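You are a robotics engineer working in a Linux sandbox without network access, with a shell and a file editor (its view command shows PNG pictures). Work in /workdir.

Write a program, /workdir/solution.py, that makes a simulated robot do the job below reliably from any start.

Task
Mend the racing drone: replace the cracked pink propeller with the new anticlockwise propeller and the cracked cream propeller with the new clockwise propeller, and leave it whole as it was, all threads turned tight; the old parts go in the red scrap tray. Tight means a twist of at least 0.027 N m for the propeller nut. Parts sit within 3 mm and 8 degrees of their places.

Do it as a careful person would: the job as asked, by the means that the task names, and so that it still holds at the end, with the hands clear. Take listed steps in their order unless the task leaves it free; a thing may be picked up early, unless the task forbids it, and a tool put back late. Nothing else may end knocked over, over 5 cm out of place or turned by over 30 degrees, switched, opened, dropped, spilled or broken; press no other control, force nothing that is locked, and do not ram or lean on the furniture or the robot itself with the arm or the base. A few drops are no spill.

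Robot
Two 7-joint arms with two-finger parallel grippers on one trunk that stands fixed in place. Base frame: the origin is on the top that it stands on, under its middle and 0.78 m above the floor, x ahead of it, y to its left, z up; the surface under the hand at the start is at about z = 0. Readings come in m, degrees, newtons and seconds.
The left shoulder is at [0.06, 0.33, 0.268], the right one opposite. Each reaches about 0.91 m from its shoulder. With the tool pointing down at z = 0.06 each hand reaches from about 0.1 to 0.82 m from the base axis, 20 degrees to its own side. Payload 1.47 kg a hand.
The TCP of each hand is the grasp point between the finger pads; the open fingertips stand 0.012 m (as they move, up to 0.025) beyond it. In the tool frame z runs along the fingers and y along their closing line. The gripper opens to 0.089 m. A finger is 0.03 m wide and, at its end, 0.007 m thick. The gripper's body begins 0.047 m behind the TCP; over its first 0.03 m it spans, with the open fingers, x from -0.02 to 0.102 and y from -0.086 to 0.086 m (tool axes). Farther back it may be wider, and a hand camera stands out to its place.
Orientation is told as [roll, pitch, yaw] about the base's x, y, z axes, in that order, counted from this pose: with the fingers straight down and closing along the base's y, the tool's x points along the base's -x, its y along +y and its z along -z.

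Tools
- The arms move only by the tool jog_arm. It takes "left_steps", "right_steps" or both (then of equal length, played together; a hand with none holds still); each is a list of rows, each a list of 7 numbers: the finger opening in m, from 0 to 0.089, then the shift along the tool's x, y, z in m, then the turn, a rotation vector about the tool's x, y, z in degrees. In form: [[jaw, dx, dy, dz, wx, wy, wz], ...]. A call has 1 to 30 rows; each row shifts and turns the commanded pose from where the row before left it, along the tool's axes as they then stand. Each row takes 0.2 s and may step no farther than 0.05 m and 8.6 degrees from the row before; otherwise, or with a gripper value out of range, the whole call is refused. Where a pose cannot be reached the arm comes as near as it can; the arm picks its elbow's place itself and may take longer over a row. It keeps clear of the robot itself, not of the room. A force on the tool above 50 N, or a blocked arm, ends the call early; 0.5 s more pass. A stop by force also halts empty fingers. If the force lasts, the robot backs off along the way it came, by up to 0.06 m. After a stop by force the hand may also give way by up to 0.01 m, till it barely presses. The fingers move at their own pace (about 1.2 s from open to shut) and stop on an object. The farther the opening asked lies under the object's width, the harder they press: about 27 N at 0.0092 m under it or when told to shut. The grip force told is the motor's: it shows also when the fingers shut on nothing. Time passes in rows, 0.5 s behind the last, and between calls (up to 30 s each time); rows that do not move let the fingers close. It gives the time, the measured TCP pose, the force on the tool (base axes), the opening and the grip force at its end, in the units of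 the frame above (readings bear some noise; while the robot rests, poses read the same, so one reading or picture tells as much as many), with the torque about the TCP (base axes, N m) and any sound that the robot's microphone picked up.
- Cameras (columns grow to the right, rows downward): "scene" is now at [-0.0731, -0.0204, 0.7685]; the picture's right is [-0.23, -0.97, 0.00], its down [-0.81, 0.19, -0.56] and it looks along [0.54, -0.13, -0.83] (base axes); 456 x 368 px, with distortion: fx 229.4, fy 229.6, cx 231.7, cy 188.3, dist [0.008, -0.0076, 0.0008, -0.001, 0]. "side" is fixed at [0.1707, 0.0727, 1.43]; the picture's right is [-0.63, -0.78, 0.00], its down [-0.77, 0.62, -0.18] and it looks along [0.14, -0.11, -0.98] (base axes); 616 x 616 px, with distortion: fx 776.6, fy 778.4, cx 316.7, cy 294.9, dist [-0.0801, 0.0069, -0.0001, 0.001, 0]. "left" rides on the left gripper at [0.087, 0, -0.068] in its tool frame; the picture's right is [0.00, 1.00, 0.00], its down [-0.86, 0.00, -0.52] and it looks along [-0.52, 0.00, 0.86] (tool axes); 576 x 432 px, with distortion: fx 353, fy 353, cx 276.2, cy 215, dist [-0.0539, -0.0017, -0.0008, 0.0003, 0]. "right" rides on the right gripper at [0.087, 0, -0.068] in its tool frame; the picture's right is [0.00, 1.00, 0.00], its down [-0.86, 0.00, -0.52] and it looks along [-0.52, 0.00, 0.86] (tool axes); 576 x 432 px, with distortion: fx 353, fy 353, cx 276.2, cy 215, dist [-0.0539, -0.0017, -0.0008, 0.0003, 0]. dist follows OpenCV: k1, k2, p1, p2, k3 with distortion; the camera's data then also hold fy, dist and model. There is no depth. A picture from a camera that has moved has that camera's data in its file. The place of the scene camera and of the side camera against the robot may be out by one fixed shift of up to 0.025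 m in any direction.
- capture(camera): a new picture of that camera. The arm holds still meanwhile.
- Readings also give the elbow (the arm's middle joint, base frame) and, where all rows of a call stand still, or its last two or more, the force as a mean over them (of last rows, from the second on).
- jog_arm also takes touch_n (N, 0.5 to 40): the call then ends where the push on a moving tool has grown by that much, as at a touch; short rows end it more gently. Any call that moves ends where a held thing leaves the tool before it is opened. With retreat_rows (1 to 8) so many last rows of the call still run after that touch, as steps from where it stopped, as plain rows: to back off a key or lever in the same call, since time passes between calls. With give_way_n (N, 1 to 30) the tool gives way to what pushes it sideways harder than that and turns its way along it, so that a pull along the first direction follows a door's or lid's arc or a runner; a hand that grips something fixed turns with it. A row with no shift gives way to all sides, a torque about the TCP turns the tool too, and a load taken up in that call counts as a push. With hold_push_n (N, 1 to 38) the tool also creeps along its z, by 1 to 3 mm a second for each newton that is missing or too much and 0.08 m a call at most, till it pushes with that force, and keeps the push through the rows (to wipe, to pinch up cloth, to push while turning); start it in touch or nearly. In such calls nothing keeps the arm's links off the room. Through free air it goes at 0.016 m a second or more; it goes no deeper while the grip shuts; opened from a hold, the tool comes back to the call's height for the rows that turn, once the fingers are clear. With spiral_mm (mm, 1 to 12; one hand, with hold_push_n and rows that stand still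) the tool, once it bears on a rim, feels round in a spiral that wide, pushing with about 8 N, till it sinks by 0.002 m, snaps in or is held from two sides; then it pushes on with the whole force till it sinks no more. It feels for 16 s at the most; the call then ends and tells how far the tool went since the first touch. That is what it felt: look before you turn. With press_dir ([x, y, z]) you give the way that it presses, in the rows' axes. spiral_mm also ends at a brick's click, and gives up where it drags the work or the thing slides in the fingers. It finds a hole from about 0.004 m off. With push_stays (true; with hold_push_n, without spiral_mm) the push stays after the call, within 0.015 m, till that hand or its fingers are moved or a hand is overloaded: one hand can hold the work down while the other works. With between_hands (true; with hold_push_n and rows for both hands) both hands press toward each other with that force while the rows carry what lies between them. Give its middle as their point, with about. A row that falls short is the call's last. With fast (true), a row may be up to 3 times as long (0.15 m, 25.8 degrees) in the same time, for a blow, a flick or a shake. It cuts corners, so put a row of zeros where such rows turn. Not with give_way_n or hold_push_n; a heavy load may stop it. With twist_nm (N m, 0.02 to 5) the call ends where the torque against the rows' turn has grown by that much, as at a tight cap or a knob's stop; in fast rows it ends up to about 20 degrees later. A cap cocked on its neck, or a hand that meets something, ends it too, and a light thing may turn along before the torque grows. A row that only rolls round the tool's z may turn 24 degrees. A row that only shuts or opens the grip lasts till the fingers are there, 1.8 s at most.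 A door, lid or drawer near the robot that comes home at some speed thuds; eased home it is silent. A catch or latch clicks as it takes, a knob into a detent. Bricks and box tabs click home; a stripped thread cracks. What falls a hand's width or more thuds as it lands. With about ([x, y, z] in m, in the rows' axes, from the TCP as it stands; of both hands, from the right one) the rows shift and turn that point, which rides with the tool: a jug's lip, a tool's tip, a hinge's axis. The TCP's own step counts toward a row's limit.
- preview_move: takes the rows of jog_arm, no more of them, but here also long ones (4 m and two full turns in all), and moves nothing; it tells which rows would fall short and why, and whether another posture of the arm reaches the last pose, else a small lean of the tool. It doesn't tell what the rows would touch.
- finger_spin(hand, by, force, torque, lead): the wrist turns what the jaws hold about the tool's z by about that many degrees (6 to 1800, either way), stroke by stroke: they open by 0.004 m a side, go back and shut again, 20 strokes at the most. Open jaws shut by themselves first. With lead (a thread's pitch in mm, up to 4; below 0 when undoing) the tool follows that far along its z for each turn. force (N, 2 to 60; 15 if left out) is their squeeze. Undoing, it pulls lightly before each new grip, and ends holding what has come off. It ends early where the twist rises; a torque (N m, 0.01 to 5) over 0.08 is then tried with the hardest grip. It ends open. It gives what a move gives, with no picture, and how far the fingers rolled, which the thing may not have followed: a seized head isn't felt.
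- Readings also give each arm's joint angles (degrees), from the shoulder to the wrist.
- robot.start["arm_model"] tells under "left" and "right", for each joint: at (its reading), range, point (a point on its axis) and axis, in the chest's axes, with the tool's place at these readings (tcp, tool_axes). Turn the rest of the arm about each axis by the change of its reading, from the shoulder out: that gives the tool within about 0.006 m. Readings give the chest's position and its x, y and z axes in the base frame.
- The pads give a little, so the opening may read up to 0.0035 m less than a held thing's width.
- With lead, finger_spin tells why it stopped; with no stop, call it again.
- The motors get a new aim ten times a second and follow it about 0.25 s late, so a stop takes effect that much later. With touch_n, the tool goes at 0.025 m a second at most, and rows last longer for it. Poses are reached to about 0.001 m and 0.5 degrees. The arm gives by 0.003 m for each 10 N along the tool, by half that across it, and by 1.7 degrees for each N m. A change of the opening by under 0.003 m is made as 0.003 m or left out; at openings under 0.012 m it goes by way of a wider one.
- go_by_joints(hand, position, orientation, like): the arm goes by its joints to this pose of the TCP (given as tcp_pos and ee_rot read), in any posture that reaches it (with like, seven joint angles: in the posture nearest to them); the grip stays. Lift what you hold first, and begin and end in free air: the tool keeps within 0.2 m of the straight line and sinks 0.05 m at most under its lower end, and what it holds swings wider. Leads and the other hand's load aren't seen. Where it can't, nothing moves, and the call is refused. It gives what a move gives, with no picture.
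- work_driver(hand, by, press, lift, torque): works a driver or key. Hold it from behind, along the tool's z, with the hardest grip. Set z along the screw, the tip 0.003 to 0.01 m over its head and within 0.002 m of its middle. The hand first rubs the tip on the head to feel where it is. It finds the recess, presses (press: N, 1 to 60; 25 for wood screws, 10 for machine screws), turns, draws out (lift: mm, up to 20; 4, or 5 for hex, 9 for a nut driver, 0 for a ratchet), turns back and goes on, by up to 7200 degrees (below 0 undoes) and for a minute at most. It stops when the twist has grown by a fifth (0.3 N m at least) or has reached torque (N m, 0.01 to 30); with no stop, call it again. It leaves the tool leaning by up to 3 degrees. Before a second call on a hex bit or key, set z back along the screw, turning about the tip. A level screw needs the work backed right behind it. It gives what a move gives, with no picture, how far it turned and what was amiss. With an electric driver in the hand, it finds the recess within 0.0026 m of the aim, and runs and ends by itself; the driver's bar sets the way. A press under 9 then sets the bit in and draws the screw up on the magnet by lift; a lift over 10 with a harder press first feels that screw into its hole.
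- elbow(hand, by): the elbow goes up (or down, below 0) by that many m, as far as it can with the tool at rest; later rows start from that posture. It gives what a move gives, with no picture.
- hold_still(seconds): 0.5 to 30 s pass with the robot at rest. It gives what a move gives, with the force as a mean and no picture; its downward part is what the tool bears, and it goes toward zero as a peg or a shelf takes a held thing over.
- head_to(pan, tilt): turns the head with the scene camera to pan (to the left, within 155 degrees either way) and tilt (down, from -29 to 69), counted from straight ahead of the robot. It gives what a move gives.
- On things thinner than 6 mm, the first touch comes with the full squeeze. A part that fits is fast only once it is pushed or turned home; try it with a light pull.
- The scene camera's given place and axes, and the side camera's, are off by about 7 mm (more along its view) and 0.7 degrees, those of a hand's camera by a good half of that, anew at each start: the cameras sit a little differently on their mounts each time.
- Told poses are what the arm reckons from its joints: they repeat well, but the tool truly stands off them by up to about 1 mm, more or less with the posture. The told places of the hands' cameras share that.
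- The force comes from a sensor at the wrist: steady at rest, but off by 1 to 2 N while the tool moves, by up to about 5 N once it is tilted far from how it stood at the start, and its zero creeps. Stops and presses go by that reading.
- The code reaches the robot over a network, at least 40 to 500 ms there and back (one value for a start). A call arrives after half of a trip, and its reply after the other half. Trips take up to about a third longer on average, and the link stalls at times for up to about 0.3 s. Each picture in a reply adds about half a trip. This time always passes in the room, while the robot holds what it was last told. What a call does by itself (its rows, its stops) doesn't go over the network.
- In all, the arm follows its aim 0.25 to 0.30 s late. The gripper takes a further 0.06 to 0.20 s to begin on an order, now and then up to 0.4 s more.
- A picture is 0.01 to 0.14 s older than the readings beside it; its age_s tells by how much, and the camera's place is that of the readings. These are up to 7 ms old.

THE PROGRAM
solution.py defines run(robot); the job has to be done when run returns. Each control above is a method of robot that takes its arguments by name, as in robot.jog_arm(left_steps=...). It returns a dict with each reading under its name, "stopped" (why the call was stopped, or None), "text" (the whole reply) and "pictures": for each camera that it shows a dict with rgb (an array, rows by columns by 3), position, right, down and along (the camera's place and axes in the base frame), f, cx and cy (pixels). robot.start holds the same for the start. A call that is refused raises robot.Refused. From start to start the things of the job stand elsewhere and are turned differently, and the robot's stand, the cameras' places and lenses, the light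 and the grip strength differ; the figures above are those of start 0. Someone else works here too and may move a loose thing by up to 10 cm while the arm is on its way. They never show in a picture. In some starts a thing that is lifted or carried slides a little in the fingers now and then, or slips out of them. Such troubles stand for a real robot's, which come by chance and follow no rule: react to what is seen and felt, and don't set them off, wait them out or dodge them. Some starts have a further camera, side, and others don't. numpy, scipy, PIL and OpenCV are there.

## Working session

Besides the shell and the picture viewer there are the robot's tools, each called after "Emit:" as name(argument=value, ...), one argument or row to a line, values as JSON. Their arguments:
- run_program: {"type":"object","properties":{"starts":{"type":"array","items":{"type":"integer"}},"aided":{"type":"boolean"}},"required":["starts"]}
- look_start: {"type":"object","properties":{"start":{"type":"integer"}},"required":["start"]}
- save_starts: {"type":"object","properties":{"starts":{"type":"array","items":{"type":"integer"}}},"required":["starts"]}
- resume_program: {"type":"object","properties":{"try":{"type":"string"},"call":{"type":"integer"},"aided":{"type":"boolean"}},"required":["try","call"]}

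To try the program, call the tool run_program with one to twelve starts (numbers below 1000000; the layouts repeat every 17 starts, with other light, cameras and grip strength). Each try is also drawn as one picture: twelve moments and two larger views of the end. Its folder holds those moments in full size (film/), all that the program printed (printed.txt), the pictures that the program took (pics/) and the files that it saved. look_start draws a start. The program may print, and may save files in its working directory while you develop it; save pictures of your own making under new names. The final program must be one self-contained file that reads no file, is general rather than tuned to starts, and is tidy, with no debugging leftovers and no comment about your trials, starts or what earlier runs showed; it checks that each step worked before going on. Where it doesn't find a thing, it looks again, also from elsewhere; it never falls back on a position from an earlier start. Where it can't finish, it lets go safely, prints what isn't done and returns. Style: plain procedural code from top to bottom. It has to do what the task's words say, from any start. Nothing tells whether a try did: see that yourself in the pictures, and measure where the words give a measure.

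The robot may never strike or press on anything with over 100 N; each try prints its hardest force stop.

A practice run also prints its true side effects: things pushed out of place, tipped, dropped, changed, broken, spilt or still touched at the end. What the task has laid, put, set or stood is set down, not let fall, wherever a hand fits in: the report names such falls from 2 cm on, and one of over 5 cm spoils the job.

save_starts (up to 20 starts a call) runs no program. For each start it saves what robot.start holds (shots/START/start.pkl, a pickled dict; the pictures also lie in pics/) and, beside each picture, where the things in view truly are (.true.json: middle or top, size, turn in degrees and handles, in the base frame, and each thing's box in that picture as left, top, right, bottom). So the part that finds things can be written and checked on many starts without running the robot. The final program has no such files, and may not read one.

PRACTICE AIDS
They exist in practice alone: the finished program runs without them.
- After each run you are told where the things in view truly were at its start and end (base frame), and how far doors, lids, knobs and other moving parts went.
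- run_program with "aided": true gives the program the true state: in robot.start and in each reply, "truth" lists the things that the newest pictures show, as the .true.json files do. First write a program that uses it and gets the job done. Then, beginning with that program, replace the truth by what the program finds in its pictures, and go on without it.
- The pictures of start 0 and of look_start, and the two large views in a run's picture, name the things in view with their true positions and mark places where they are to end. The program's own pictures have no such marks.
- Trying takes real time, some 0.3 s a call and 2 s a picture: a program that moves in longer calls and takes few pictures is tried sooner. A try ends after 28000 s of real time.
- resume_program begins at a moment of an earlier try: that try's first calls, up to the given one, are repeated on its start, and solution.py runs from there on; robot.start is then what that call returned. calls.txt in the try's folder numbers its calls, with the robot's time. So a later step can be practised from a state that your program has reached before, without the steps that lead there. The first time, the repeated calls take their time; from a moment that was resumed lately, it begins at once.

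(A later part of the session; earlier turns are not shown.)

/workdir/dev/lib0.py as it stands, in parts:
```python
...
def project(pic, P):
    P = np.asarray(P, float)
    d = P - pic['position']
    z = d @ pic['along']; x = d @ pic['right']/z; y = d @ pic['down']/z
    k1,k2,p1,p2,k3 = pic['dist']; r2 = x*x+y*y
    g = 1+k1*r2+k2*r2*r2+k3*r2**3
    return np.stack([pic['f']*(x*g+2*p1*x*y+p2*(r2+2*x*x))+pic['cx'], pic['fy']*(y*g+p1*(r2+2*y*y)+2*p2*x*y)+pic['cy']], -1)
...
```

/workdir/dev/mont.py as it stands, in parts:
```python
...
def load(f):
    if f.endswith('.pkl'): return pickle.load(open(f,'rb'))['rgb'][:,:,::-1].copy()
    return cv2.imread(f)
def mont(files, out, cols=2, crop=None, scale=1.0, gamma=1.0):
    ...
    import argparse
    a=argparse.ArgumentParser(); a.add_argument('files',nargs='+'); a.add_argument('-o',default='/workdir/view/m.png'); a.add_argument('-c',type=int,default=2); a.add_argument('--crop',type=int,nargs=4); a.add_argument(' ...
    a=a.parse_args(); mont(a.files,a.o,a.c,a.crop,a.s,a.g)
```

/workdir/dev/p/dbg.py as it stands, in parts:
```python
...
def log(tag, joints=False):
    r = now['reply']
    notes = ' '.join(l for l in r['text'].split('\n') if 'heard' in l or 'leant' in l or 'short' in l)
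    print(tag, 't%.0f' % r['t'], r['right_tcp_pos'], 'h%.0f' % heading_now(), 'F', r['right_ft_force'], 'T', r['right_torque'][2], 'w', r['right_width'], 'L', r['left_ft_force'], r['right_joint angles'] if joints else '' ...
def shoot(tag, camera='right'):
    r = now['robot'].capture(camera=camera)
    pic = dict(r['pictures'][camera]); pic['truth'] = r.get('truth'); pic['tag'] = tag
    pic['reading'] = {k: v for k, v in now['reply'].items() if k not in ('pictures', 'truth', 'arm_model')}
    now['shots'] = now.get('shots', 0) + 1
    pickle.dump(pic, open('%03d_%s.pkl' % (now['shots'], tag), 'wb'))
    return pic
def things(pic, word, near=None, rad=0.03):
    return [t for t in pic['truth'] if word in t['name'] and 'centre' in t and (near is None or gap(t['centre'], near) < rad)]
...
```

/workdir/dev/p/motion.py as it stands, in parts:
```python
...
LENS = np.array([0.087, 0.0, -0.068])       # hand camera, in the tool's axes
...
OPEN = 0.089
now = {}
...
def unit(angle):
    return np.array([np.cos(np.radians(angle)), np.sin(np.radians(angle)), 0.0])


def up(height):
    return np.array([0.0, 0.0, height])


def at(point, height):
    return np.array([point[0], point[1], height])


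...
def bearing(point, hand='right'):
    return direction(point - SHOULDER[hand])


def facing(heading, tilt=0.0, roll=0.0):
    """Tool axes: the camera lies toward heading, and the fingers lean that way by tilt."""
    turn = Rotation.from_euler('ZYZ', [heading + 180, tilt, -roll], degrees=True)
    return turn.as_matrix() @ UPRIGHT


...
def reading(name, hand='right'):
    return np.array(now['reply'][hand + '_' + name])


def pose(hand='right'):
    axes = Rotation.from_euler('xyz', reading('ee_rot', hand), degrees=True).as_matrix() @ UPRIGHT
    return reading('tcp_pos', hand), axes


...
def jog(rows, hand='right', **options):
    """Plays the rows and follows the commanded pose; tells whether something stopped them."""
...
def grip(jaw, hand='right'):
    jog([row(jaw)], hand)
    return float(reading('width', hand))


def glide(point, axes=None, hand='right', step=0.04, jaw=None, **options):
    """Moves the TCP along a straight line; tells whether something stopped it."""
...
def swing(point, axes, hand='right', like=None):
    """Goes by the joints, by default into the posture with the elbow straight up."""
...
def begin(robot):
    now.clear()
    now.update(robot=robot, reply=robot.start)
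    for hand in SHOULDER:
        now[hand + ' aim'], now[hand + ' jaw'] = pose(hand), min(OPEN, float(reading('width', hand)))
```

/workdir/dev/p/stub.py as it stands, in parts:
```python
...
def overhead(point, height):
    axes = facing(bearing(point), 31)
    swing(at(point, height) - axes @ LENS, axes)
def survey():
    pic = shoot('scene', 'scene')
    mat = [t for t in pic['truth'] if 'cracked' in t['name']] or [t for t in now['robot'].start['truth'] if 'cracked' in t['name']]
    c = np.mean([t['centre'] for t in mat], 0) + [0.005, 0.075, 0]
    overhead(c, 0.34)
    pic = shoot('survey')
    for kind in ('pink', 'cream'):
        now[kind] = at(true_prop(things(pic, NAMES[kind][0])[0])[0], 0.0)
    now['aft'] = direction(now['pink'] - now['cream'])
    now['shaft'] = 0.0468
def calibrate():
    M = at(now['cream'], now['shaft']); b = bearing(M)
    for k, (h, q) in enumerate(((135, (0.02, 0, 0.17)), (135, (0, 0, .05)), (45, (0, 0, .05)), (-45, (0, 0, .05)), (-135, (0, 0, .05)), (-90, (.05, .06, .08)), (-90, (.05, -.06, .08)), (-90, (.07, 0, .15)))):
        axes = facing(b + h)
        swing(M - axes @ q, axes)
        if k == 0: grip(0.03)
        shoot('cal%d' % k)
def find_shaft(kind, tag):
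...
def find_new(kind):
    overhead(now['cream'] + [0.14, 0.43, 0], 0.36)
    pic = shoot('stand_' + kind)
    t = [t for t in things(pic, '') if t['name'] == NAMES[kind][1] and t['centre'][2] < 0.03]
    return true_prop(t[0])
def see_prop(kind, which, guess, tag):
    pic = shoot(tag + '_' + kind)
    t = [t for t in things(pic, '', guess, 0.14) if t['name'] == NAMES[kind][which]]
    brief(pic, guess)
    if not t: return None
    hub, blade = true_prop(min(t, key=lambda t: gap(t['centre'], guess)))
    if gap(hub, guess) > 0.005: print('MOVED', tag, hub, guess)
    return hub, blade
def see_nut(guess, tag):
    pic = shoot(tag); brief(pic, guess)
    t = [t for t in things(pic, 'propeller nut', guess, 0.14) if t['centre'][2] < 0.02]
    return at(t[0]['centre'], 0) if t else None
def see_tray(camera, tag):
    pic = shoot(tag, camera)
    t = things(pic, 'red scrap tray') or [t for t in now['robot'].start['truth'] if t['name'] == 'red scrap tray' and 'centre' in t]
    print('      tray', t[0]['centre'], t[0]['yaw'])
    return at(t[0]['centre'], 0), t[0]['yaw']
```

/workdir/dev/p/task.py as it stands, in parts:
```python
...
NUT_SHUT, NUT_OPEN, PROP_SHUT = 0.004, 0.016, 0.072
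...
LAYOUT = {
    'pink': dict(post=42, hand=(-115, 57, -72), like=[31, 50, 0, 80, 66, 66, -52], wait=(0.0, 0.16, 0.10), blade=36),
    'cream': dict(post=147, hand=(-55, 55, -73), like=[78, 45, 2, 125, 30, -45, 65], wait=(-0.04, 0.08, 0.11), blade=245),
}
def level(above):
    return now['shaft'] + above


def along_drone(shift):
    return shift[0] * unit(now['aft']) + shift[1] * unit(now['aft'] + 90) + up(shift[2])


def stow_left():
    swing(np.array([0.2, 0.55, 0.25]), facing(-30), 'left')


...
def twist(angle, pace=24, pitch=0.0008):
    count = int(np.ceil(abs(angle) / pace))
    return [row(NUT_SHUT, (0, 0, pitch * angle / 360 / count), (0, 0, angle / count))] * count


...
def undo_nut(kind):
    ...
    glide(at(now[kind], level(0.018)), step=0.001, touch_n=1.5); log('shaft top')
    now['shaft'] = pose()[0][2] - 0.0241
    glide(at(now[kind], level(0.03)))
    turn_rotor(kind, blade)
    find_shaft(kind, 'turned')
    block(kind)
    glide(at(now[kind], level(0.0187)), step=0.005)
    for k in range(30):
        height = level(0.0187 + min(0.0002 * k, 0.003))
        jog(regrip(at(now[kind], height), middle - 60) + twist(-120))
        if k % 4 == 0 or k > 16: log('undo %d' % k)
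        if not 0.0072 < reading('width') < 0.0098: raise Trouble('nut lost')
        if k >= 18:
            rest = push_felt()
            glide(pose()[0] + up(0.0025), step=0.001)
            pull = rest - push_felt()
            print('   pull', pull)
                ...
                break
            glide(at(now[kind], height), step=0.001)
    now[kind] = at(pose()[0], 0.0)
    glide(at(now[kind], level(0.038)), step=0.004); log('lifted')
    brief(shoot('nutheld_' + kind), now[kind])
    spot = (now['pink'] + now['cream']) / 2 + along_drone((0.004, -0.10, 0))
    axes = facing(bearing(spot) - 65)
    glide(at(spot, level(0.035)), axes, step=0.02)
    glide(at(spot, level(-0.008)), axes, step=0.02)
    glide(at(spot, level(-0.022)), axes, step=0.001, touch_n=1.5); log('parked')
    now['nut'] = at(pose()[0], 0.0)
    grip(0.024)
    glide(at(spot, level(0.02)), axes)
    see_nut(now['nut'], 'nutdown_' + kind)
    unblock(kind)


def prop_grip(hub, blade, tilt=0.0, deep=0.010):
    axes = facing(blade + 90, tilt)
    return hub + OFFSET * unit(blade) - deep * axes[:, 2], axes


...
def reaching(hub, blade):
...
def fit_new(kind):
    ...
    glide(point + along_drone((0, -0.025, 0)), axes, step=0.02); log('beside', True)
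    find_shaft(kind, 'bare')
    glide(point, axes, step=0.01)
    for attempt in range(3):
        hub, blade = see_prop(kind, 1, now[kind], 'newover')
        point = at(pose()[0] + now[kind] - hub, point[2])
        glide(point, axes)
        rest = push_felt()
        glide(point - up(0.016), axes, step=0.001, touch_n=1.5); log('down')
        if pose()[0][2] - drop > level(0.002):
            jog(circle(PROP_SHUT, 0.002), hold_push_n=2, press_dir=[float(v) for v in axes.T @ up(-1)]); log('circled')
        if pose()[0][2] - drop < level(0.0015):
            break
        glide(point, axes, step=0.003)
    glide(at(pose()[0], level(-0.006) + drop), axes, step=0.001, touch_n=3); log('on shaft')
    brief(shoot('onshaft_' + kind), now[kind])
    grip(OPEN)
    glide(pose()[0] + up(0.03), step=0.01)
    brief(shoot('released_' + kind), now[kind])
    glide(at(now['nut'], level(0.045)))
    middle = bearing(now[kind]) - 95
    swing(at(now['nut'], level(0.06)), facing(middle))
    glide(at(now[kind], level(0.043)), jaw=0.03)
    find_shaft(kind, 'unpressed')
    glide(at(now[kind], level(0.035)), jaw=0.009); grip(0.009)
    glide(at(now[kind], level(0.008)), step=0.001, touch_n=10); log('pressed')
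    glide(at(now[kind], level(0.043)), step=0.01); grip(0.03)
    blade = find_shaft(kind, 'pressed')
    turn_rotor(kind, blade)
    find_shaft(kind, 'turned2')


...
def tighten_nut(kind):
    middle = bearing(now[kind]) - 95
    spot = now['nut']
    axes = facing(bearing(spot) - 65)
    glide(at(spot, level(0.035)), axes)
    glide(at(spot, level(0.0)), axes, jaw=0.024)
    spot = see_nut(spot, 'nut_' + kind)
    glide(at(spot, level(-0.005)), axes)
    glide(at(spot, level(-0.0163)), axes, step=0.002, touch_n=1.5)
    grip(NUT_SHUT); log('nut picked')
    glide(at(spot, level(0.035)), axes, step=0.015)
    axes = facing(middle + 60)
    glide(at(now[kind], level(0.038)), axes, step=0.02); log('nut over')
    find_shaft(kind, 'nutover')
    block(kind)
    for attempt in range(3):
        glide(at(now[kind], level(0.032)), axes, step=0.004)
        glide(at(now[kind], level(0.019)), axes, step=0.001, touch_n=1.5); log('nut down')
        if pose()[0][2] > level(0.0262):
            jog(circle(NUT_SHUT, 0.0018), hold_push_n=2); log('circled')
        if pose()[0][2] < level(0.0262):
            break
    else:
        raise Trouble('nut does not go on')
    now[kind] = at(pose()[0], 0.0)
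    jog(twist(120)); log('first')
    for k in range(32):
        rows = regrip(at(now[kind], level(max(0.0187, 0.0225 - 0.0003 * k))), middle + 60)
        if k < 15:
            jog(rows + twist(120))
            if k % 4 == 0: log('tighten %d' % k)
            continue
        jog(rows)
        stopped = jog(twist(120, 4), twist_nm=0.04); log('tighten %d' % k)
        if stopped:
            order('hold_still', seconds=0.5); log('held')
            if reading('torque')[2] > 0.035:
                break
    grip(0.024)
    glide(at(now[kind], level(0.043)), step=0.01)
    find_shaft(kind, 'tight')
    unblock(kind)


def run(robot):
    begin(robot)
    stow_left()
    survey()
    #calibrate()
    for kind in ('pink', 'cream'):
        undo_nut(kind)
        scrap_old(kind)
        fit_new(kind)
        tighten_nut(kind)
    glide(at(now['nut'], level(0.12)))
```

```bash
cd /workdir; cat > dev/v2.py <<'EOF'
import sys; sys.path.insert(0,'dev')
from lib0 import *
import glob
from mont import mont
ims=[]
for f in sorted(glob.glob('runs/030_start0/*nut*.pkl'))+sorted(glob.glob('runs/034_start9/*nut*.pkl')):
    p=pickle.load(open(f,'rb'))
    tag=f.split('/')[-1]
    t=[t for t in p['truth'] if t['name']=='propeller nut' and 'centre' in t and abs(t['centre'][2]-0.041)>0.005]
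    if not t: continue
    u,v=project(p,t[0]['centre']).astype(int)
    im=cv2.resize(p['rgb'][v-35:v+35,u-35:u+35,::-1],None,fx=4,fy=4,interpolation=cv2.INTER_CUBIC)
    im=(255*(im/255.)**0.6).astype(np.uint8)
    cv2.putText(im,tag[:-4],(2,12),0,0.4,(0,255,255),1)
    ims.append(im)
mont(ims,'view/m.png',6)
EOF
python dev/v2.py
```

```text
(no output)
```

View /workdir/view/m.png

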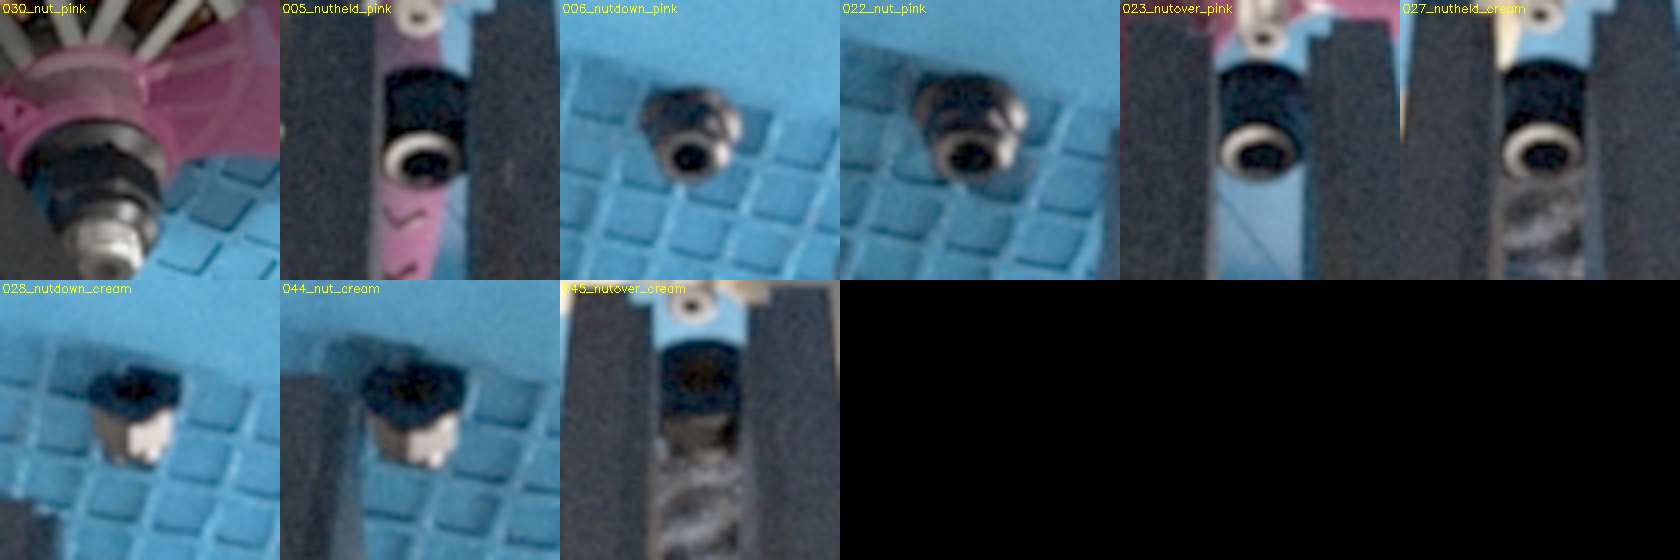

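```bash
cd /workdir; cat > dev/p/collect.py <<'EOF'

_order = order
def order(control, **arguments):
    r = _order(control, **arguments)
    if r.get('stopped') and 'changed by' not in r['stopped'] or 'heard' in r['text']:
        print('  !!', 't%.1f' % r['t'], control, r['right_tcp_pos'], r['right_width'], r.get('stopped'), [l for l in r['text'].split('\n') if 'heard' in l])
    return r

def look_down(point, dist, heading):
    axes = facing(heading, 31)
    return point + up(dist) - axes @ LENS, axes

def run(robot):
    begin(robot)
    stow_left()
    survey()
    calibrate()
    middle = bearing(now['pink']) - 95
    swing(at(now['pink'], level(0.08)), facing(middle))
    glide(at(now['pink'], level(0.043)), jaw=0.03)
    find_shaft('pink', 'before')
    mid = (now['pink'] + now['cream']) / 2
    glide(at(mid, level(0.08)), jaw=OPEN)
    tray = at([t for t in robot.start['truth'] if t['name'] == 'red scrap tray'][0].get('top', [0.29, -0.5]), 0)
    overhead(tray, 0.30); shoot('trayover')
    for kind in ('pink', 'cream'):
        hub, blade = find_new(kind)
        point, axes, blade, tilt = reaching(hub, blade)
        swing(point + up(0.10) - 0.03 * unit(bearing(hub)), axes)
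        glide(point + up(0.045), axes)
        hub, blade = see_prop(kind, 1, hub, 'new')
        point, axes, blade, tilt = reaching(hub, blade)
        glide(point + up(0.025), axes)
        glide(point, axes, step=0.002, touch_n=2)
        shoot('atnew_' + kind)
        grip(PROP_SHUT); log('gripped')
        glide(pose()[0] + up(0.025), step=0.003); log('off peg')
        see_prop(kind, 1, hub, 'newheld')
        wanted = now['aft'] + LAYOUT[kind]['blade']
        point, axes = prop_grip(at(now[kind], level(0.010)), wanted, tilt, 0.007)
        side = mid + along_drone((-0.01, -0.08, 0))
        glide(at(pose()[0] - 0.08 * unit(bearing(hub)), level(0.08)), step=0.025)
        glide(at(side, level(0.08)), axes, step=0.025); log('carried')
        glide(at(side, point[2]), axes, step=0.02)
        glide(point, axes, step=0.02); log('over')
        see_prop(kind, 1, now[kind], 'newover')
        glide(at(side, point[2]), axes, step=0.02)
        spot = mid + along_drone((0.06, -0.13, 0)) if kind == 'pink' else mid + along_drone((-0.16, -0.08, 0))
        glide(at(spot, point[2] + 0.01), axes, step=0.02); log('to drop')
        grip(OPEN)
        glide(at(spot, level(0.04)))
        see_prop(kind, 1, spot, 'fallen')
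        glide(at(side, level(0.08)))
    overhead(mid, 0.34); shoot('fallenover')
    overhead(now['cream'] + [0.05, 0.43, 0], 0.30)
    spares = [np.array(t['centre']) for t in things(shoot('spares'), 'spare nut')]
    for k, spare in enumerate(spares[:2]):
        axes = facing(bearing(spare) - 0)
        swing(at(spare, 0.14), axes)
        glide(at(spare, 0.05), axes, jaw=0.016)
        glide(at(spare, 0.0285), axes, step=0.002, touch_n=2)
        grip(NUT_SHUT); log('spare')
        glide(at(spare, 0.14), axes, step=0.02)
        spot = mid + along_drone((0.0 - 0.03 * k, -0.05, 0))
        axes = facing(bearing(spot) - 65)
        glide(at(spot, 0.14), axes, step=0.03); log('spare carried')
        glide(at(spot, 0.085), axes, step=0.02)
        shoot('spareheld%d' % k)
        glide(at(spot, 0.085), axes, jaw=0.016); glide(at(spot, 0.10), axes, jaw=0.05)
        pic = shoot('sparedropped%d' % k)
        for t in things(pic, 'spare nut', spot, 0.15):
            print('   dropped', np.array(t['centre']) - spot, t['tilt'], t['yaw'])
        t = things(pic, 'spare nut', spot, 0.15)
        if t:
            c = np.array(t[-1]['centre'])
            glide(at(c, 0.075), axes); shoot('spareclose%d' % k)
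            glide(at(c, 0.13), axes)
EOF
cat dev/p/motion.py dev/p/dbg.py dev/p/stub.py dev/p/task.py dev/p/collect.py > solution.py
```

```text
(no output)
```

Emit:
run_program(
  starts=[103,106,109,113],
  aided=true,
)

```text
start 103: the program ran to its end; ended at 158 s after 97 calls; force stops 0; side effects: none; picture: runs/035_start103/film.png
truly, at the start (base frame, m): clockwise propeller middle [0.461, -0.15, 0.035], turned -90.0 degrees; anticlockwise propeller middle [0.552, 0.17, 0.024], turned -73.0 degrees; anticlockwise propeller middle [0.332, -0.146, 0.035], turned -90.0 degrees; clockwise propeller middle [0.588, 0.044, 0.024], turned -73.0 degrees; propeller nut middle [0.472, -0.156, 0.041], turned -90.0 degrees; propeller nut middle [0.473, -0.334, 0.041], turned -90.0 degrees; propeller nut middle [0.336, -0.158, 0.041], turned -90.0 degrees; propeller nut middle [0.339, -0.337, 0.041], turned -90.0 degrees; cracked pink propeller middle [0.483, -0.338, 0.035], turned -90.0 degrees; cracked cream propeller middle [0.346, -0.328, 0.035], turned -90.0 degrees; red scrap tray top [0.295, -0.605, 0.004], turned -90.0 degrees; battery connector middle [0.415, -0.21, 0.055], turned to 67.1 degrees (shut 0.0, open 82.0); front right motor middle [0.336, -0.158, 0.022], turned to -0.0 degrees (shut 0.0, open 360.0); rear right motor middle [0.472, -0.156, 0.022], turned to -0.0 degrees (shut 0.0, open 360.0); clockwise spare propeller middle [0.271, 0.019, 0.004], turned -40.0 degrees; spare nut middle [0.363, 0.112, 0.006], turned -67.0 degrees
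truly, at the end (base frame, m): clockwise propeller middle [0.461, -0.15, 0.035], turned -90.0 degrees; anticlockwise propeller middle [0.445, -0.469, 0.007], turned 57.0 degrees; anticlockwise propeller middle [0.332, -0.146, 0.035], turned -90.0 degrees; clockwise propeller middle [0.265, -0.407, 0.005], turned 170.0 degrees; propeller nut middle [0.472, -0.156, 0.041], turned -90.0 degrees; propeller nut middle [0.473, -0.334, 0.041], turned -90.0 degrees; propeller nut middle [0.336, -0.158, 0.041], turned -90.0 degrees; propeller nut middle [0.339, -0.337, 0.041], turned -90.0 degrees; cracked pink propeller middle [0.483, -0.338, 0.035], turned -90.0 degrees; cracked cream propeller middle [0.346, -0.328, 0.035], turned -90.0 degrees; red scrap tray top [0.295, -0.605, 0.004], turned -90.0 degrees; front left motor middle [0.339, -0.337, 0.022], turned to -0.0 degrees (shut 0.0, open 360.0); rear left motor middle [0.473, -0.334, 0.022], turned to -0.0 degrees (shut 0.0, open 360.0); racing drone middle [0.403, -0.247, 0.047], turned -90.0 degrees; silicone repair mat middle [0.433, -0.266, 0.004], turned -90.0 degrees; battery connector middle [0.415, -0.21, 0.055], turned to 67.1 degrees (shut 0.0, open 82.0)
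truly, parts that move: battery connector turns from 0 (shut) to 82 (open) degrees: 67.1 at the start, 67.1 to 67.1 on the way, 67.1 at the end; front right motor turns from 0 (shut) to 360 (open) degrees: -0 at the start, -0 to -0 on the way, -0 at the end; rear right motor turns from 0 (shut) to 360 (open) degrees: -0 at the start, -0 to -0 on the way, -0 at the end; front left motor turns from 0 (shut) to 360 (open) degrees: -0 at the start, -0 to -0 on the way, -0 at the end; rear left motor turns from 0 (shut) to 360 (open) degrees: -0 at the start, -0 to -0 on the way, -0 at the end; first screw box lid turns from 0 (shut) to 150 (open) degrees: -0 at the start, -0 to -0 on the way, -0 at the end; second screw box lid turns from 0 (shut) to 150 (open) degrees: -0 at the start, -0 to -0 on the way, -0 at the end; third screw box lid turns from 0 (shut) to 150 (open) degrees: -0 at the start, -0 to -0 on the way, -0 at the end
24], -73.0, [0.02, 0.028], 0)]
gripped t54 [0.5394, 0.146, 0.0299] h-5 F [-0.2, 0.0, 2.2] T 0.0 w 0.0792 L [0.1, 0.2, 0.0]   
off peg t56 [0.5385, 0.1455, 0.0537] h-5 F [-0.4, 0.1, -0.2] T 0.01 w 0.0792 L [0.0, 0.3, 0.1]   
      [('anticlockwis', [0.552, 0.168, 0.048], -76.0, [0.043, 0.052], 0)]
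carried t64 [0.3968, -0.4156, 0.1262] h127 F [0.2, 0.4, 0.1] T 0.0 w 0.0792 L [0.0, 0.3, 0.1]   
over t69 [0.4923, -0.318, 0.0635] h127 F [-0.3, 0.1, -0.4] T 0.0 w 0.0792 L [0.1, 0.2, 0.0]   
      [('anticlockwis', [0.466, -0.322, 0.058], 56.0, [0.053, 0.062], 0), ('propeller nu', [0.473, -0.334, 0.041], -90.0, [0.037, 0.045], 0), ('cracked pink', [0.483, -0.338, 0.035], -90.0, [0.031, 0.039], 0), ('rear left mo', [0.473, -0.334, 0.022], -0.0, None, None)]
to drop t74 [0.4684, -0.4642, 0.0726] h127 F [-0.3, 0.2, 0.3] T 0.01 w 0.0792 L [0.0, 0.3, 0.1]   
      [('anticlockwis', [0.445, -0.469, 0.007], 57.0, [-0.002, 0.016], 3)]
MOVED fallen [ 0.45120815 -0.47780107  0.007     ] [ 0.46889469 -0.46412449  0.        ]
      [('clockwise pr', [0.588, 0.044, 0.024], -73.0, [0.02, 0.028], 0)]
gripped t93 [0.6091, 0.0325, 0.0324] h87 F [-0.6, -0.2, 0.3] T 0.0 w 0.0796 L [0.0, 0.5, 0.1]   
off peg t96 [0.6096, 0.0324, 0.0574] h87 F [-0.3, -0.3, -0.2] T 0.01 w 0.0796 L [-0.1, 0.5, 0.1]   
      [('clockwise pr', [0.589, 0.043, 0.049], -78.0, [0.045, 0.053], 0)]
carried t103 [0.3977, -0.4161, 0.1265] h-24 F [-0.5, -0.5, -0.1] T 0.0 w 0.0796 L [0.1, 0.2, -0.1]   
over t106 [0.3291, -0.3601, 0.0639] h-24 F [-0.3, 0.1, -0.3] T 0.01 w 0.0796 L [0.0, 0.3, 0.2]   
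      [('clockwise pr', [0.346, -0.345, 0.056], 172.0, [0.051, 0.06], 0), ('propeller nu', [0.339, -0.337, 0.041], -90.0, [0.037, 0.045], 0), ('cracked crea', [0.346, -0.328, 0.035], -90.0, [0.031, 0.039], 0), ('front left m', [0.339, -0.337, 0.022], -0.0, None, None)]
to drop t111 [0.248, -0.4191, 0.0739] h-24 F [-0.4, 0.0, -0.3] T 0.01 w 0.0796 L [0.0, 0.4, 0.2]   
      [('clockwise pr', [0.265, -0.407, 0.005], 170.0, [-0.008, 0.018], 7)]
MOVED fallen [ 0.25735227 -0.39854351  0.005     ] [ 0.24783068 -0.41906115  0.        ]
spare t128 [0.3633, 0.1121, 0.043] h55 F [-0.2, 0.1, 0.0] T 0.01 w 0.004 L [0.1, 0.3, 0.2]   
spare carried t134 [0.4081, -0.386, 0.1408] h-74 F [-0.3, 0.0, 0.4] T 0.0 w 0.004 L [-0.1, 0.3, -0.1]   
spare t147 [0.3469, 0.126, 0.0433] h58 F [-0.2, 0.1, -0.1] T 0.01 w 0.004 L [0.0, 0.3, 0.1]   
spare carried t153 [0.3773, -0.3873, 0.1386] h-75 F [-0.2, 0.3, 0.0] T 0.0 w 0.004 L [0.0, 0.3, 0.2]

start 106: the program crashed; ended at 30 s after 25 calls; force stops 0; side effects: none; picture: runs/035_start106/film.png
truly, at the start (base frame, m): clockwise propeller middle [0.411, -0.05, 0.035], turned -90.0 degrees; anticlockwise propeller middle [0.429, 0.264, 0.024], turned -87.0 degrees; anticlockwise propeller middle [0.282, -0.046, 0.035], turned -90.0 degrees; clockwise propeller middle [0.433, 0.133, 0.024], turned -87.0 degrees; propeller nut middle [0.422, -0.056, 0.041], turned -90.0 degrees; propeller nut middle [0.423, -0.234, 0.041], turned -90.0 degrees; propeller nut middle [0.286, -0.058, 0.041], turned -90.0 degrees; propeller nut middle [0.289, -0.237, 0.041], turned -90.0 degrees; cracked pink propeller middle [0.433, -0.238, 0.035], turned -90.0 degrees; cracked cream propeller middle [0.296, -0.228, 0.035], turned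 -90.0 degrees; coiled cable middle [0.638, -0.394, 0.467], turned -4.0 degrees; battery connector middle [0.365, -0.11, 0.055], turned to 67.1 degrees (shut 0.0, open 82.0); rear right motor middle [0.422, -0.056, 0.022], turned to -0.0 degrees (shut 0.0, open 360.0); soldering iron middle [0.613, -0.542, 0.113], turned -91.0 degrees; masking tape middle [0.678, -0.559, 0.473], turned -106.0 degrees; front right motor middle [0.286, -0.058, 0.022], turned to -0.0 degrees (shut 0.0, open 360.0)
truly, at the end (base frame, m): clockwise propeller middle [0.411, -0.05, 0.035], turned -90.0 degrees; anticlockwise propeller middle [0.429, 0.264, 0.024], turned -87.0 degrees; anticlockwise propeller middle [0.282, -0.046, 0.035], turned -90.0 degrees; clockwise propeller middle [0.433, 0.133, 0.024], turned -87.0 degrees; propeller nut middle [0.422, -0.056, 0.041], turned -90.0 degrees; propeller nut middle [0.423, -0.234, 0.041], turned -90.0 degrees; propeller nut middle [0.286, -0.058, 0.041], turned -90.0 degrees; propeller nut middle [0.289, -0.237, 0.041], turned -90.0 degrees; cracked pink propeller middle [0.433, -0.238, 0.035], turned -90.0 degrees; cracked cream propeller middle [0.296, -0.228, 0.035], turned -90.0 degrees; red scrap tray top [0.245, -0.505, 0.004], turned -90.0 degrees; rear left motor middle [0.423, -0.234, 0.022], turned to -0.0 degrees (shut 0.0, open 360.0); front left motor middle [0.289, -0.237, 0.022], turned to -0.0 degrees (shut 0.0, open 360.0); racing drone middle [0.353, -0.147, 0.047], turned -90.0 degrees; battery connector middle [0.365, -0.11, 0.055], turned to 67.1 degrees (shut 0.0, open 82.0); silicone repair mat middle [0.383, -0.166, 0.004], turned -90.0 degrees
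truly, parts that move: battery connector turns from 0 (shut) to 82 (open) degrees: 67.1 at the start, 67.1 to 67.1 on the way, 67.1 at the end; rear right motor turns from 0 (shut) to 360 (open) degrees: -0 at the start, -0 to -0 on the way, -0 at the end; front right motor turns from 0 (shut) to 360 (open) degrees: -0 at the start, -0 to -0 on the way, -0 at the end; front left motor turns from 0 (shut) to 360 (open) degrees: -0 at the start, -0 to -0 on the way, -0 at the end; rear left motor turns from 0 (shut) to 360 (open) degrees: -0 at the start, -0 to -0 on the way, -0 at the end
      [('propeller nu', [0.423, -0.234, 0.041], -90.0, [0.037, 0.045], 0), ('cracked pink', [0.433, -0.238, 0.035], -90.0, [0.031, 0.039], 0), ('rear left mo', [0.423, -0.234, 0.022], -0.0, None, None)]
Traceback (most recent call last):
  File "solution.py", line 508, in run
    tray = at([t for t in robot.start['truth'] if t['name'] == 'red scrap tray'][0].get('top', [0.29, -0.5]), 0)
              ~~~~~~~~~~~~~~~~~~~~~~~~~~~~~~~~~~~~~~~~~~~~~~~~~~~~~~~~~~~~~~~~~~^^^
IndexError: list index out of range

start 109: the program ran to its end; ended at 158 s after 97 calls; force stops 0; side effects: none; picture: runs/035_start109/film.png
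truly, at the start (base frame, m): clockwise propeller middle [0.461, -0.1, 0.035], turned -90.0 degrees; anticlockwise propeller middle [0.527, 0.221, 0.024], turned -100.0 degrees; anticlockwise propeller middle [0.332, -0.096, 0.035], turned -90.0 degrees; clockwise propeller middle [0.502, 0.093, 0.024], turned -100.0 degrees; propeller nut middle [0.472, -0.106, 0.041], turned -90.0 degrees; propeller nut middle [0.473, -0.284, 0.041], turned -90.0 degrees; propeller nut middle [0.336, -0.108, 0.041], turned -90.0 degrees; propeller nut middle [0.339, -0.287, 0.041], turned -90.0 degrees; cracked pink propeller middle [0.483, -0.288, 0.035], turned -90.0 degrees; cracked cream propeller middle [0.346, -0.278, 0.035], turned -90.0 degrees; red scrap tray top [0.295, -0.555, 0.004], turned -90.0 degrees; battery connector middle [0.415, -0.16, 0.055], turned to 67.1 degrees (shut 0.0, open 82.0); front right motor middle [0.336, -0.108, 0.022], turned to -0.0 degrees (shut 0.0, open 360.0); rear right motor middle [0.472, -0.106, 0.022], turned to -0.0 degrees (shut 0.0, open 360.0); racing drone middle [0.403, -0.197, 0.047], turned -90.0 degrees; coiled cable middle [0.688, -0.444, 0.467], turned -4.0 degrees
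truly, at the end (base frame, m): clockwise propeller middle [0.461, -0.1, 0.035], turned -90.0 degrees; anticlockwise propeller middle [0.461, -0.425, 0.007], turned -60.0 degrees; anticlockwise propeller middle [0.332, -0.096, 0.035], turned -90.0 degrees; clockwise propeller middle [0.266, -0.357, 0.005], turned 173.0 degrees; propeller nut middle [0.472, -0.106, 0.041], turned -90.0 degrees; propeller nut middle [0.473, -0.284, 0.041], turned -90.0 degrees; propeller nut middle [0.336, -0.108, 0.041], turned -90.0 degrees; propeller nut middle [0.339, -0.287, 0.041], turned -90.0 degrees; cracked pink propeller middle [0.483, -0.288, 0.035], turned -90.0 degrees; cracked cream propeller middle [0.346, -0.278, 0.035], turned -90.0 degrees; red scrap tray top [0.295, -0.555, 0.004], turned -90.0 degrees; front left motor middle [0.339, -0.287, 0.022], turned to -0.0 degrees (shut 0.0, open 360.0); rear left motor middle [0.473, -0.284, 0.022], turned to -0.0 degrees (shut 0.0, open 360.0); racing drone middle [0.403, -0.197, 0.047], turned -90.0 degrees; silicone repair mat middle [0.433, -0.216, 0.004], turned -90.0 degrees; battery connector middle [0.415, -0.16, 0.055], turned to 67.1 degrees (shut 0.0, open 82.0)
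truly, parts that move: battery connector turns from 0 (shut) to 82 (open) degrees: 67.1 at the start, 67.1 to 67.1 on the way, 67.1 at the end; front right motor turns from 0 (shut) to 360 (open) degrees: -0 at the start, -0 to -0 on the way, -0 at the end; rear right motor turns from 0 (shut) to 360 (open) degrees: -0 at the start, -0 to -0 on the way, -0 at the end; front left motor turns from 0 (shut) to 360 (open) degrees: -0 at the start, -0 to -0 on the way, -0 at the end; rear left motor turns from 0 (shut) to 360 (open) degrees: -0 at the start, -0 to -0 on the way, -0 at the end; first screw box lid turns from 0 (shut) to 150 (open) degrees: -0 at the start, -0 to -0 on the way, -0 at the end; second screw box lid turns from 0 (shut) to 150 (open) degrees: -0 at the start, -0 to -0 on the way, -0 at the end
024], -100.0, [0.02, 0.028], 0)]
gripped t55 [0.5429, 0.225, 0.0316] h88 F [0.3, -0.1, 0.8] T 0.01 w 0.0804 L [0.1, -0.1, 0.3]   
off peg t57 [0.543, 0.2251, 0.0569] h88 F [-0.1, -0.1, 0.1] T 0.0 w 0.0804 L [-0.1, 0.1, 0.3]   
      [('anticlockwis', [0.528, 0.221, 0.05], -100.0, [0.043, 0.057], 3)]
carried t65 [0.3979, -0.366, 0.1276] h127 F [0.6, 0.1, -0.2] T 0.01 w 0.0804 L [0.0, 0.0, 0.2]   
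over t69 [0.4937, -0.2684, 0.064] h128 F [0.2, 0.1, 0.2] T 0.01 w 0.08 L [0.1, -0.1, 0.5]   
      [('anticlockwis', [0.485, -0.281, 0.058], -60.0, [0.05, 0.065], 3), ('propeller nu', [0.473, -0.284, 0.041], -90.0, [0.037, 0.045], 0), ('cracked pink', [0.483, -0.288, 0.035], -90.0, [0.031, 0.039], 0), ('rear left mo', [0.473, -0.284, 0.022], -0.0, None, None)]
to drop t73 [0.4687, -0.414, 0.0734] h127 F [0.2, 0.0, 0.0] T 0.01 w 0.08 L [0.2, 0.1, 0.4]   
      [('anticlockwis', [0.461, -0.425, 0.007], -60.0, [-0.001, 0.016], 3)]
MOVED fallen [ 0.45033975 -0.4265359   0.007     ] [ 0.46889469 -0.41412449  0.        ]
      [('clockwise pr', [0.502, 0.093, 0.024], -100.0, [0.02, 0.028], 0)]
gripped t92 [0.5152, 0.0728, 0.0319] h60 F [0.1, 0.2, 0.1] T 0.01 w 0.0796 L [0.0, -0.2, 0.3]   
off peg t95 [0.515, 0.0728, 0.0569] h60 F [0.2, 0.3, 0.3] T 0.01 w 0.0796 L [0.3, 0.0, 0.3]   
      [('clockwise pr', [0.503, 0.092, 0.049], -103.0, [0.045, 0.054], 0)]
carried t101 [0.3983, -0.3656, 0.1259] h-24 F [-0.1, 0.1, 0.0] T 0.01 w 0.0792 L [0.2, -0.4, 0.3]   
over t104 [0.3299, -0.3101, 0.0638] h-24 F [-0.1, 0.3, 0.0] T 0.01 w 0.0792 L [0.3, 0.0, 0.1]   
      [('clockwise pr', [0.348, -0.295, 0.056], 174.0, [0.041, 0.071], 8), ('propeller nu', [0.339, -0.287, 0.041], -90.0, [0.037, 0.045], 0), ('cracked crea', [0.346, -0.278, 0.035], -90.0, [0.031, 0.039], 0), ('front left m', [0.339, -0.287, 0.022], -0.0, None, None)]
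to drop t109 [0.2473, -0.3688, 0.0742] h-24 F [-0.1, -0.3, 0.2] T 0.01 w 0.0792 L [0.0, -0.4, 0.1]   
      [('clockwise pr', [0.266, -0.357, 0.005], 173.0, [-0.008, 0.018], 7)]
MOVED fallen [ 0.25792017 -0.34895535  0.005     ] [ 0.24783068 -0.36906115  0.        ]
spare t126 [0.3629, 0.162, 0.0434] h59 F [-0.1, 0.1, 0.0] T 0.01 w 0.0044 L [0.4, 0.1, 0.0]   
spare carried t132 [0.4057, -0.3362, 0.1395] h-66 F [0.0, 0.3, 0.3] T 0.0 w 0.0044 L [0.4, -0.1, 0.3]   
spare t146 [0.3472, 0.1767, 0.0432] h60 F [0.0, 0.2, 0.0] T 0.01 w 0.0048 L [0.2, -0.3, 0.4]   
spare carried t152 [0.3762, -0.3366, 0.1392] h-66 F [0.2, -0.1, 0.1] T 0.0 w 0.0048 L [0.2, 0.0, 0.4]

start 113: the program ran to its end; ended at 136 s after 97 calls; force stops 0; side effects: none; picture: runs/035_start113/film.png
truly, at the start (base frame, m): clockwise propeller middle [0.461, -0.1, 0.035], turned -90.0 degrees; anticlockwise propeller middle [0.506, 0.226, 0.024], turned -85.0 degrees; anticlockwise propeller middle [0.332, -0.096, 0.035], turned -90.0 degrees; clockwise propeller middle [0.514, 0.095, 0.024], turned -85.0 degrees; propeller nut middle [0.472, -0.106, 0.041], turned -90.0 degrees; propeller nut middle [0.473, -0.284, 0.041], turned -90.0 degrees; propeller nut middle [0.336, -0.108, 0.041], turned -90.0 degrees; propeller nut middle [0.339, -0.287, 0.041], turned -90.0 degrees; cracked pink propeller middle [0.483, -0.288, 0.035], turned -90.0 degrees; cracked cream propeller middle [0.346, -0.278, 0.035], turned -90.0 degrees; red scrap tray top [0.295, -0.555, 0.004], turned -90.0 degrees; coiled cable middle [0.688, -0.444, 0.467], turned -4.0 degrees; battery connector middle [0.415, -0.16, 0.055], turned to 67.1 degrees (shut 0.0, open 82.0); front right motor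 middle [0.336, -0.108, 0.022], turned to -0.0 degrees (shut 0.0, open 360.0); rear right motor middle [0.472, -0.106, 0.022], turned to -0.0 degrees (shut 0.0, open 360.0); racing drone middle [0.403, -0.197, 0.047], turned -90.0 degrees
truly, at the end (base frame, m): clockwise propeller middle [0.461, -0.1, 0.035], turned -90.0 degrees; anticlockwise propeller middle [0.462, -0.426, 0.007], turned -60.0 degrees; anticlockwise propeller middle [0.332, -0.096, 0.035], turned -90.0 degrees; clockwise propeller middle [0.266, -0.357, 0.005], turned 170.0 degrees; propeller nut middle [0.472, -0.106, 0.041], turned -90.0 degrees; propeller nut middle [0.473, -0.284, 0.041], turned -90.0 degrees; propeller nut middle [0.336, -0.108, 0.041], turned -90.0 degrees; propeller nut middle [0.339, -0.287, 0.041], turned -90.0 degrees; cracked pink propeller middle [0.483, -0.288, 0.035], turned -90.0 degrees; cracked cream propeller middle [0.346, -0.278, 0.035], turned -90.0 degrees; red scrap tray top [0.295, -0.555, 0.004], turned -90.0 degrees; front left motor middle [0.339, -0.287, 0.022], turned to -0.0 degrees (shut 0.0, open 360.0); rear left motor middle [0.473, -0.284, 0.022], turned to -0.0 degrees (shut 0.0, open 360.0); racing drone middle [0.403, -0.197, 0.047], turned -90.0 degrees; silicone repair mat middle [0.433, -0.216, 0.004], turned -90.0 degrees; battery connector middle [0.415, -0.16, 0.055], turned to 67.1 degrees (shut 0.0, open 82.0)
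truly, parts that move: battery connector turns from 0 (shut) to 82 (open) degrees: 67.1 at the start, 67.1 to 67.1 on the way, 67.1 at the end; front right motor turns from 0 (shut) to 360 (open) degrees: -0 at the start, -0 to -0 on the way, -0 at the end; rear right motor turns from 0 (shut) to 360 (open) degrees: -0 at the start, -0 to -0 on the way, -0 at the end; front left motor turns from 0 (shut) to 360 (open) degrees: -0 at the start, -0 to -0 on the way, -0 at the end; rear left motor turns from 0 (shut) to 360 (open) degrees: -0 at the start, -0 to -0 on the way, -0 at the end; first screw box lid turns from 0 (shut) to 150 (open) degrees: -0 at the start, -0 to -0 on the way, -0 at the end; second screw box lid turns from 0 (shut) to 150 (open) degrees: -0 at the start, -0 to -0 on the way, -0 at the end; third screw box lid turns from 0 (shut) to 150 (open) degrees: -0 at the start, -0 to -0 on the way, -0 at the end
0.028], 0)]
gripped t46 [0.5203, 0.2343, 0.0318] h103 F [-0.1, 0.3, 0.9] T -0.01 w 0.0804 L [-0.1, 0.1, 0.3]   
off peg t49 [0.5202, 0.2344, 0.0569] h103 F [-0.1, -0.4, -0.2] T 0.0 w 0.0804 L [-0.1, 0.1, 0.3]   
      [('anticlockwis', [0.507, 0.226, 0.05], -85.0, [0.043, 0.058], 3)]
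carried t56 [0.3972, -0.3655, 0.1269] h127 F [0.1, 0.2, 0.0] T 0.0 w 0.0804 L [-0.1, -0.1, 0.2]   
over t59 [0.4927, -0.2685, 0.0641] h127 F [-0.1, -0.2, 0.0] T -0.01 w 0.0804 L [-0.2, 0.0, 0.2]   
      [('anticlockwis', [0.485, -0.281, 0.057], -61.0, [0.05, 0.064], 3), ('propeller nu', [0.473, -0.284, 0.041], -90.0, [0.037, 0.045], 0), ('cracked pink', [0.483, -0.288, 0.035], -90.0, [0.031, 0.039], 0), ('rear left mo', [0.473, -0.284, 0.022], -0.0, None, None)]
to drop t63 [0.4688, -0.4143, 0.0741] h127 F [-0.1, 0.1, 0.2] T 0.01 w 0.0804 L [-0.1, 0.0, 0.2]   
      [('anticlockwis', [0.462, -0.426, 0.007], -60.0, [-0.001, 0.016], 3)]
MOVED fallen [ 0.45133975 -0.4275359   0.007     ] [ 0.46889469 -0.41412449  0.        ]
      [('clockwise pr', [0.514, 0.096, 0.024], -86.0, [0.02, 0.028], 0)]
gripped t79 [0.5317, 0.0796, 0.0314] h74 F [0.3, 0.0, 0.2] T 0.01 w 0.0797 L [-0.1, 0.1, 0.2]   
off peg t82 [0.5321, 0.0796, 0.0563] h74 F [-0.1, 0.1, -0.3] T 0.01 w 0.0797 L [0.0, 0.1, 0.2]   
      [('clockwise pr', [0.515, 0.095, 0.049], -89.0, [0.045, 0.054], 0)]
carried t87 [0.3962, -0.3663, 0.1265] h-24 F [-0.3, -0.2, -0.1] T 0.0 w 0.0797 L [-0.1, 0.1, 0.2]   
over t90 [0.3292, -0.3096, 0.0639] h-24 F [0.0, -0.2, 0.1] T 0.01 w 0.0797 L [-0.1, 0.0, 0.2]   
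      [('clockwise pr', [0.347, -0.295, 0.057], 173.0, [0.052, 0.061], 0), ('propeller nu', [0.339, -0.287, 0.041], -90.0, [0.037, 0.045], 0), ('cracked crea', [0.346, -0.278, 0.035], -90.0, [0.031, 0.039], 0), ('front left m', [0.339, -0.287, 0.022], -0.0, None, None)]
to drop t94 [0.2473, -0.3682, 0.0731] h-24 F [0.0, 0.4, -0.2] T 0.0 w 0.0797 L [0.0, 0.0, -0.2]   
      [('clockwise pr', [0.266, -0.357, 0.005], 170.0, [-0.008, 0.018], 7)]
MOVED fallen [ 0.25835227 -0.34854351  0.005     ] [ 0.24783068 -0.36906115  0.        ]
spare t108 [0.3629, 0.1615, 0.0422] h58 F [0.2, 0.1, 0.0] T 0.01 w 0.0036 L [0.2, 0.0, -0.1]   
spare carried t113 [0.4075, -0.3355, 0.142] h-66 F [0.0, -0.6, 0.2] T -0.01 w 0.0036 L [0.1, -0.1, 0.0]   
spare t126 [0.3467, 0.1772, 0.0423] h60 F [-0.1, 0.3, 0.2] T 0.0 w 0.0031 L [0.2, -0.1, 0.0]   
spare carried t132 [0.3761, -0.3361, 0.1399] h-66 F [0.0, -0.1, 0.1] T 0.01 w 0.0031 L [0.1, -0.1, -0.2]
```

```bash
cd /workdir; python - <<'EOF'
import re
s=open('dev/p/task.py').read()
s=s.replace("height = level(0.0187 + min(0.0002 * k, 0.003))","height = level(0.0187 + min(0.0002 * k, 0.001))")
s=s.replace("glide(at(spot, level(-0.008)), axes, step=0.02)\n    glide(at(spot, level(-0.022))","glide(at(spot, level(-0.012)), axes, step=0.02)\n    glide(at(spot, level(-0.024))")
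s=s.replace("glide(at(spot, level(-0.0163)), axes, step=0.002, touch_n=1.5)","glide(at(spot, level(-0.0188)), axes, step=0.002, touch_n=1.5)")
s=s.replace("jaw=0.009); grip(0.009)","jaw=0.0105); grip(0.0105); log('press jaw')")
s=s.replace("    glide(at(now[kind], level(0.043)), step=0.01); grip(0.03)\n","    grip(0.03); glide(at(now[kind], level(0.043)), step=0.01)\n")
s=s.replace("if pose()[0][2] > level(0.0262):","if pose()[0][2] > level(0.0237):").replace("if pose()[0][2] < level(0.0262):","if pose()[0][2] < level(0.0237):")
s=s.replace("glide(at(now[kind], level(0.019)), axes, step=0.001, touch_n=1.5); log('nut down')","glide(at(now[kind], level(0.017)), axes, step=0.001, touch_n=1.5); log('nut down'); shoot('nuton_' + kind)")
s=s.replace("level(max(0.0187, 0.0225 - 0.0003 * k))","level(max(0.0187, 0.0205 - 0.0003 * k))")
s=s.replace("""        stopped = jog(twist(120, 4), twist_nm=0.04); log('tighten %d' % k)
        if stopped:
            order('hold_still', seconds=0.5); log('held')
            if reading('torque')[2] > 0.035:
                break
""","""        stopped = jog(twist(120, 4), twist_nm=0.04); log('tighten %d' % k)
        if stopped and jog(twist(20, 2), twist_nm=0.05):
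            log('confirmed')
            break
""")
s=s.replace("    #calibrate()\n","    calibrate()\n")
s=s.replace("log('down')\n","log('down'); shoot('down_' + kind)\n")
s=s.replace("""def run(robot):
    begin(robot)""","""def run(robot):
    try:
        work(robot)
    except Exception as e:
        import traceback
        print(traceback.format_exc())
        say('FAILED', repr(e))
        shoot('failed')


def work(robot):
    begin(robot)""")
open('dev/p/task.py','w').write(s)
d=open('dev/p/dbg.py').read()
d+='''
say = print
def print(*a):
    with open('log.txt', 'a') as f: say(*a, file=f)
_order = order
def order(control, **arguments):
    r = _order(control, **arguments)
    now['calls'] = now.get('calls', 0) + 1
    if r.get('stopped') and 'changed by' not in r['stopped'] and 'torque grew' not in r['stopped'] or 'heard' in r['text']:
        print('  !!', 't%.1f' % r['t'], control, r['right_tcp_pos'], r['right_width'], r.get('stopped'), [l for l in r['text'].split('\\n') if 'heard' in l])
    return r
'''
open('dev/p/dbg.py','w').write(d)
s=open('dev/p/stub.py').read()
s=s.replace("""    t = things(pic, 'red scrap tray') or [t for t in now['robot'].start['truth'] if t['name'] == 'red scrap tray' and 'centre' in t]
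""","""    t = things(pic, 'red scrap tray') or [dict(centre=now['cream'] + [-0.044, -0.268, 0], yaw=-90)]
""")
s=s.replace("""    mat = [t for t in pic['truth'] if 'cracked' in t['name']] or""","""    mat = [t for t in pic['truth'] if 'cracked' in t['name']] or""")
open('dev/p/stub.py','w').write(s)
EOF
cat dev/p/motion.py dev/p/dbg.py dev/p/stub.py dev/p/task.py > solution.py; python -c "import ast;ast.parse(open('solution.py').read())"
```

```text
(no output)
```

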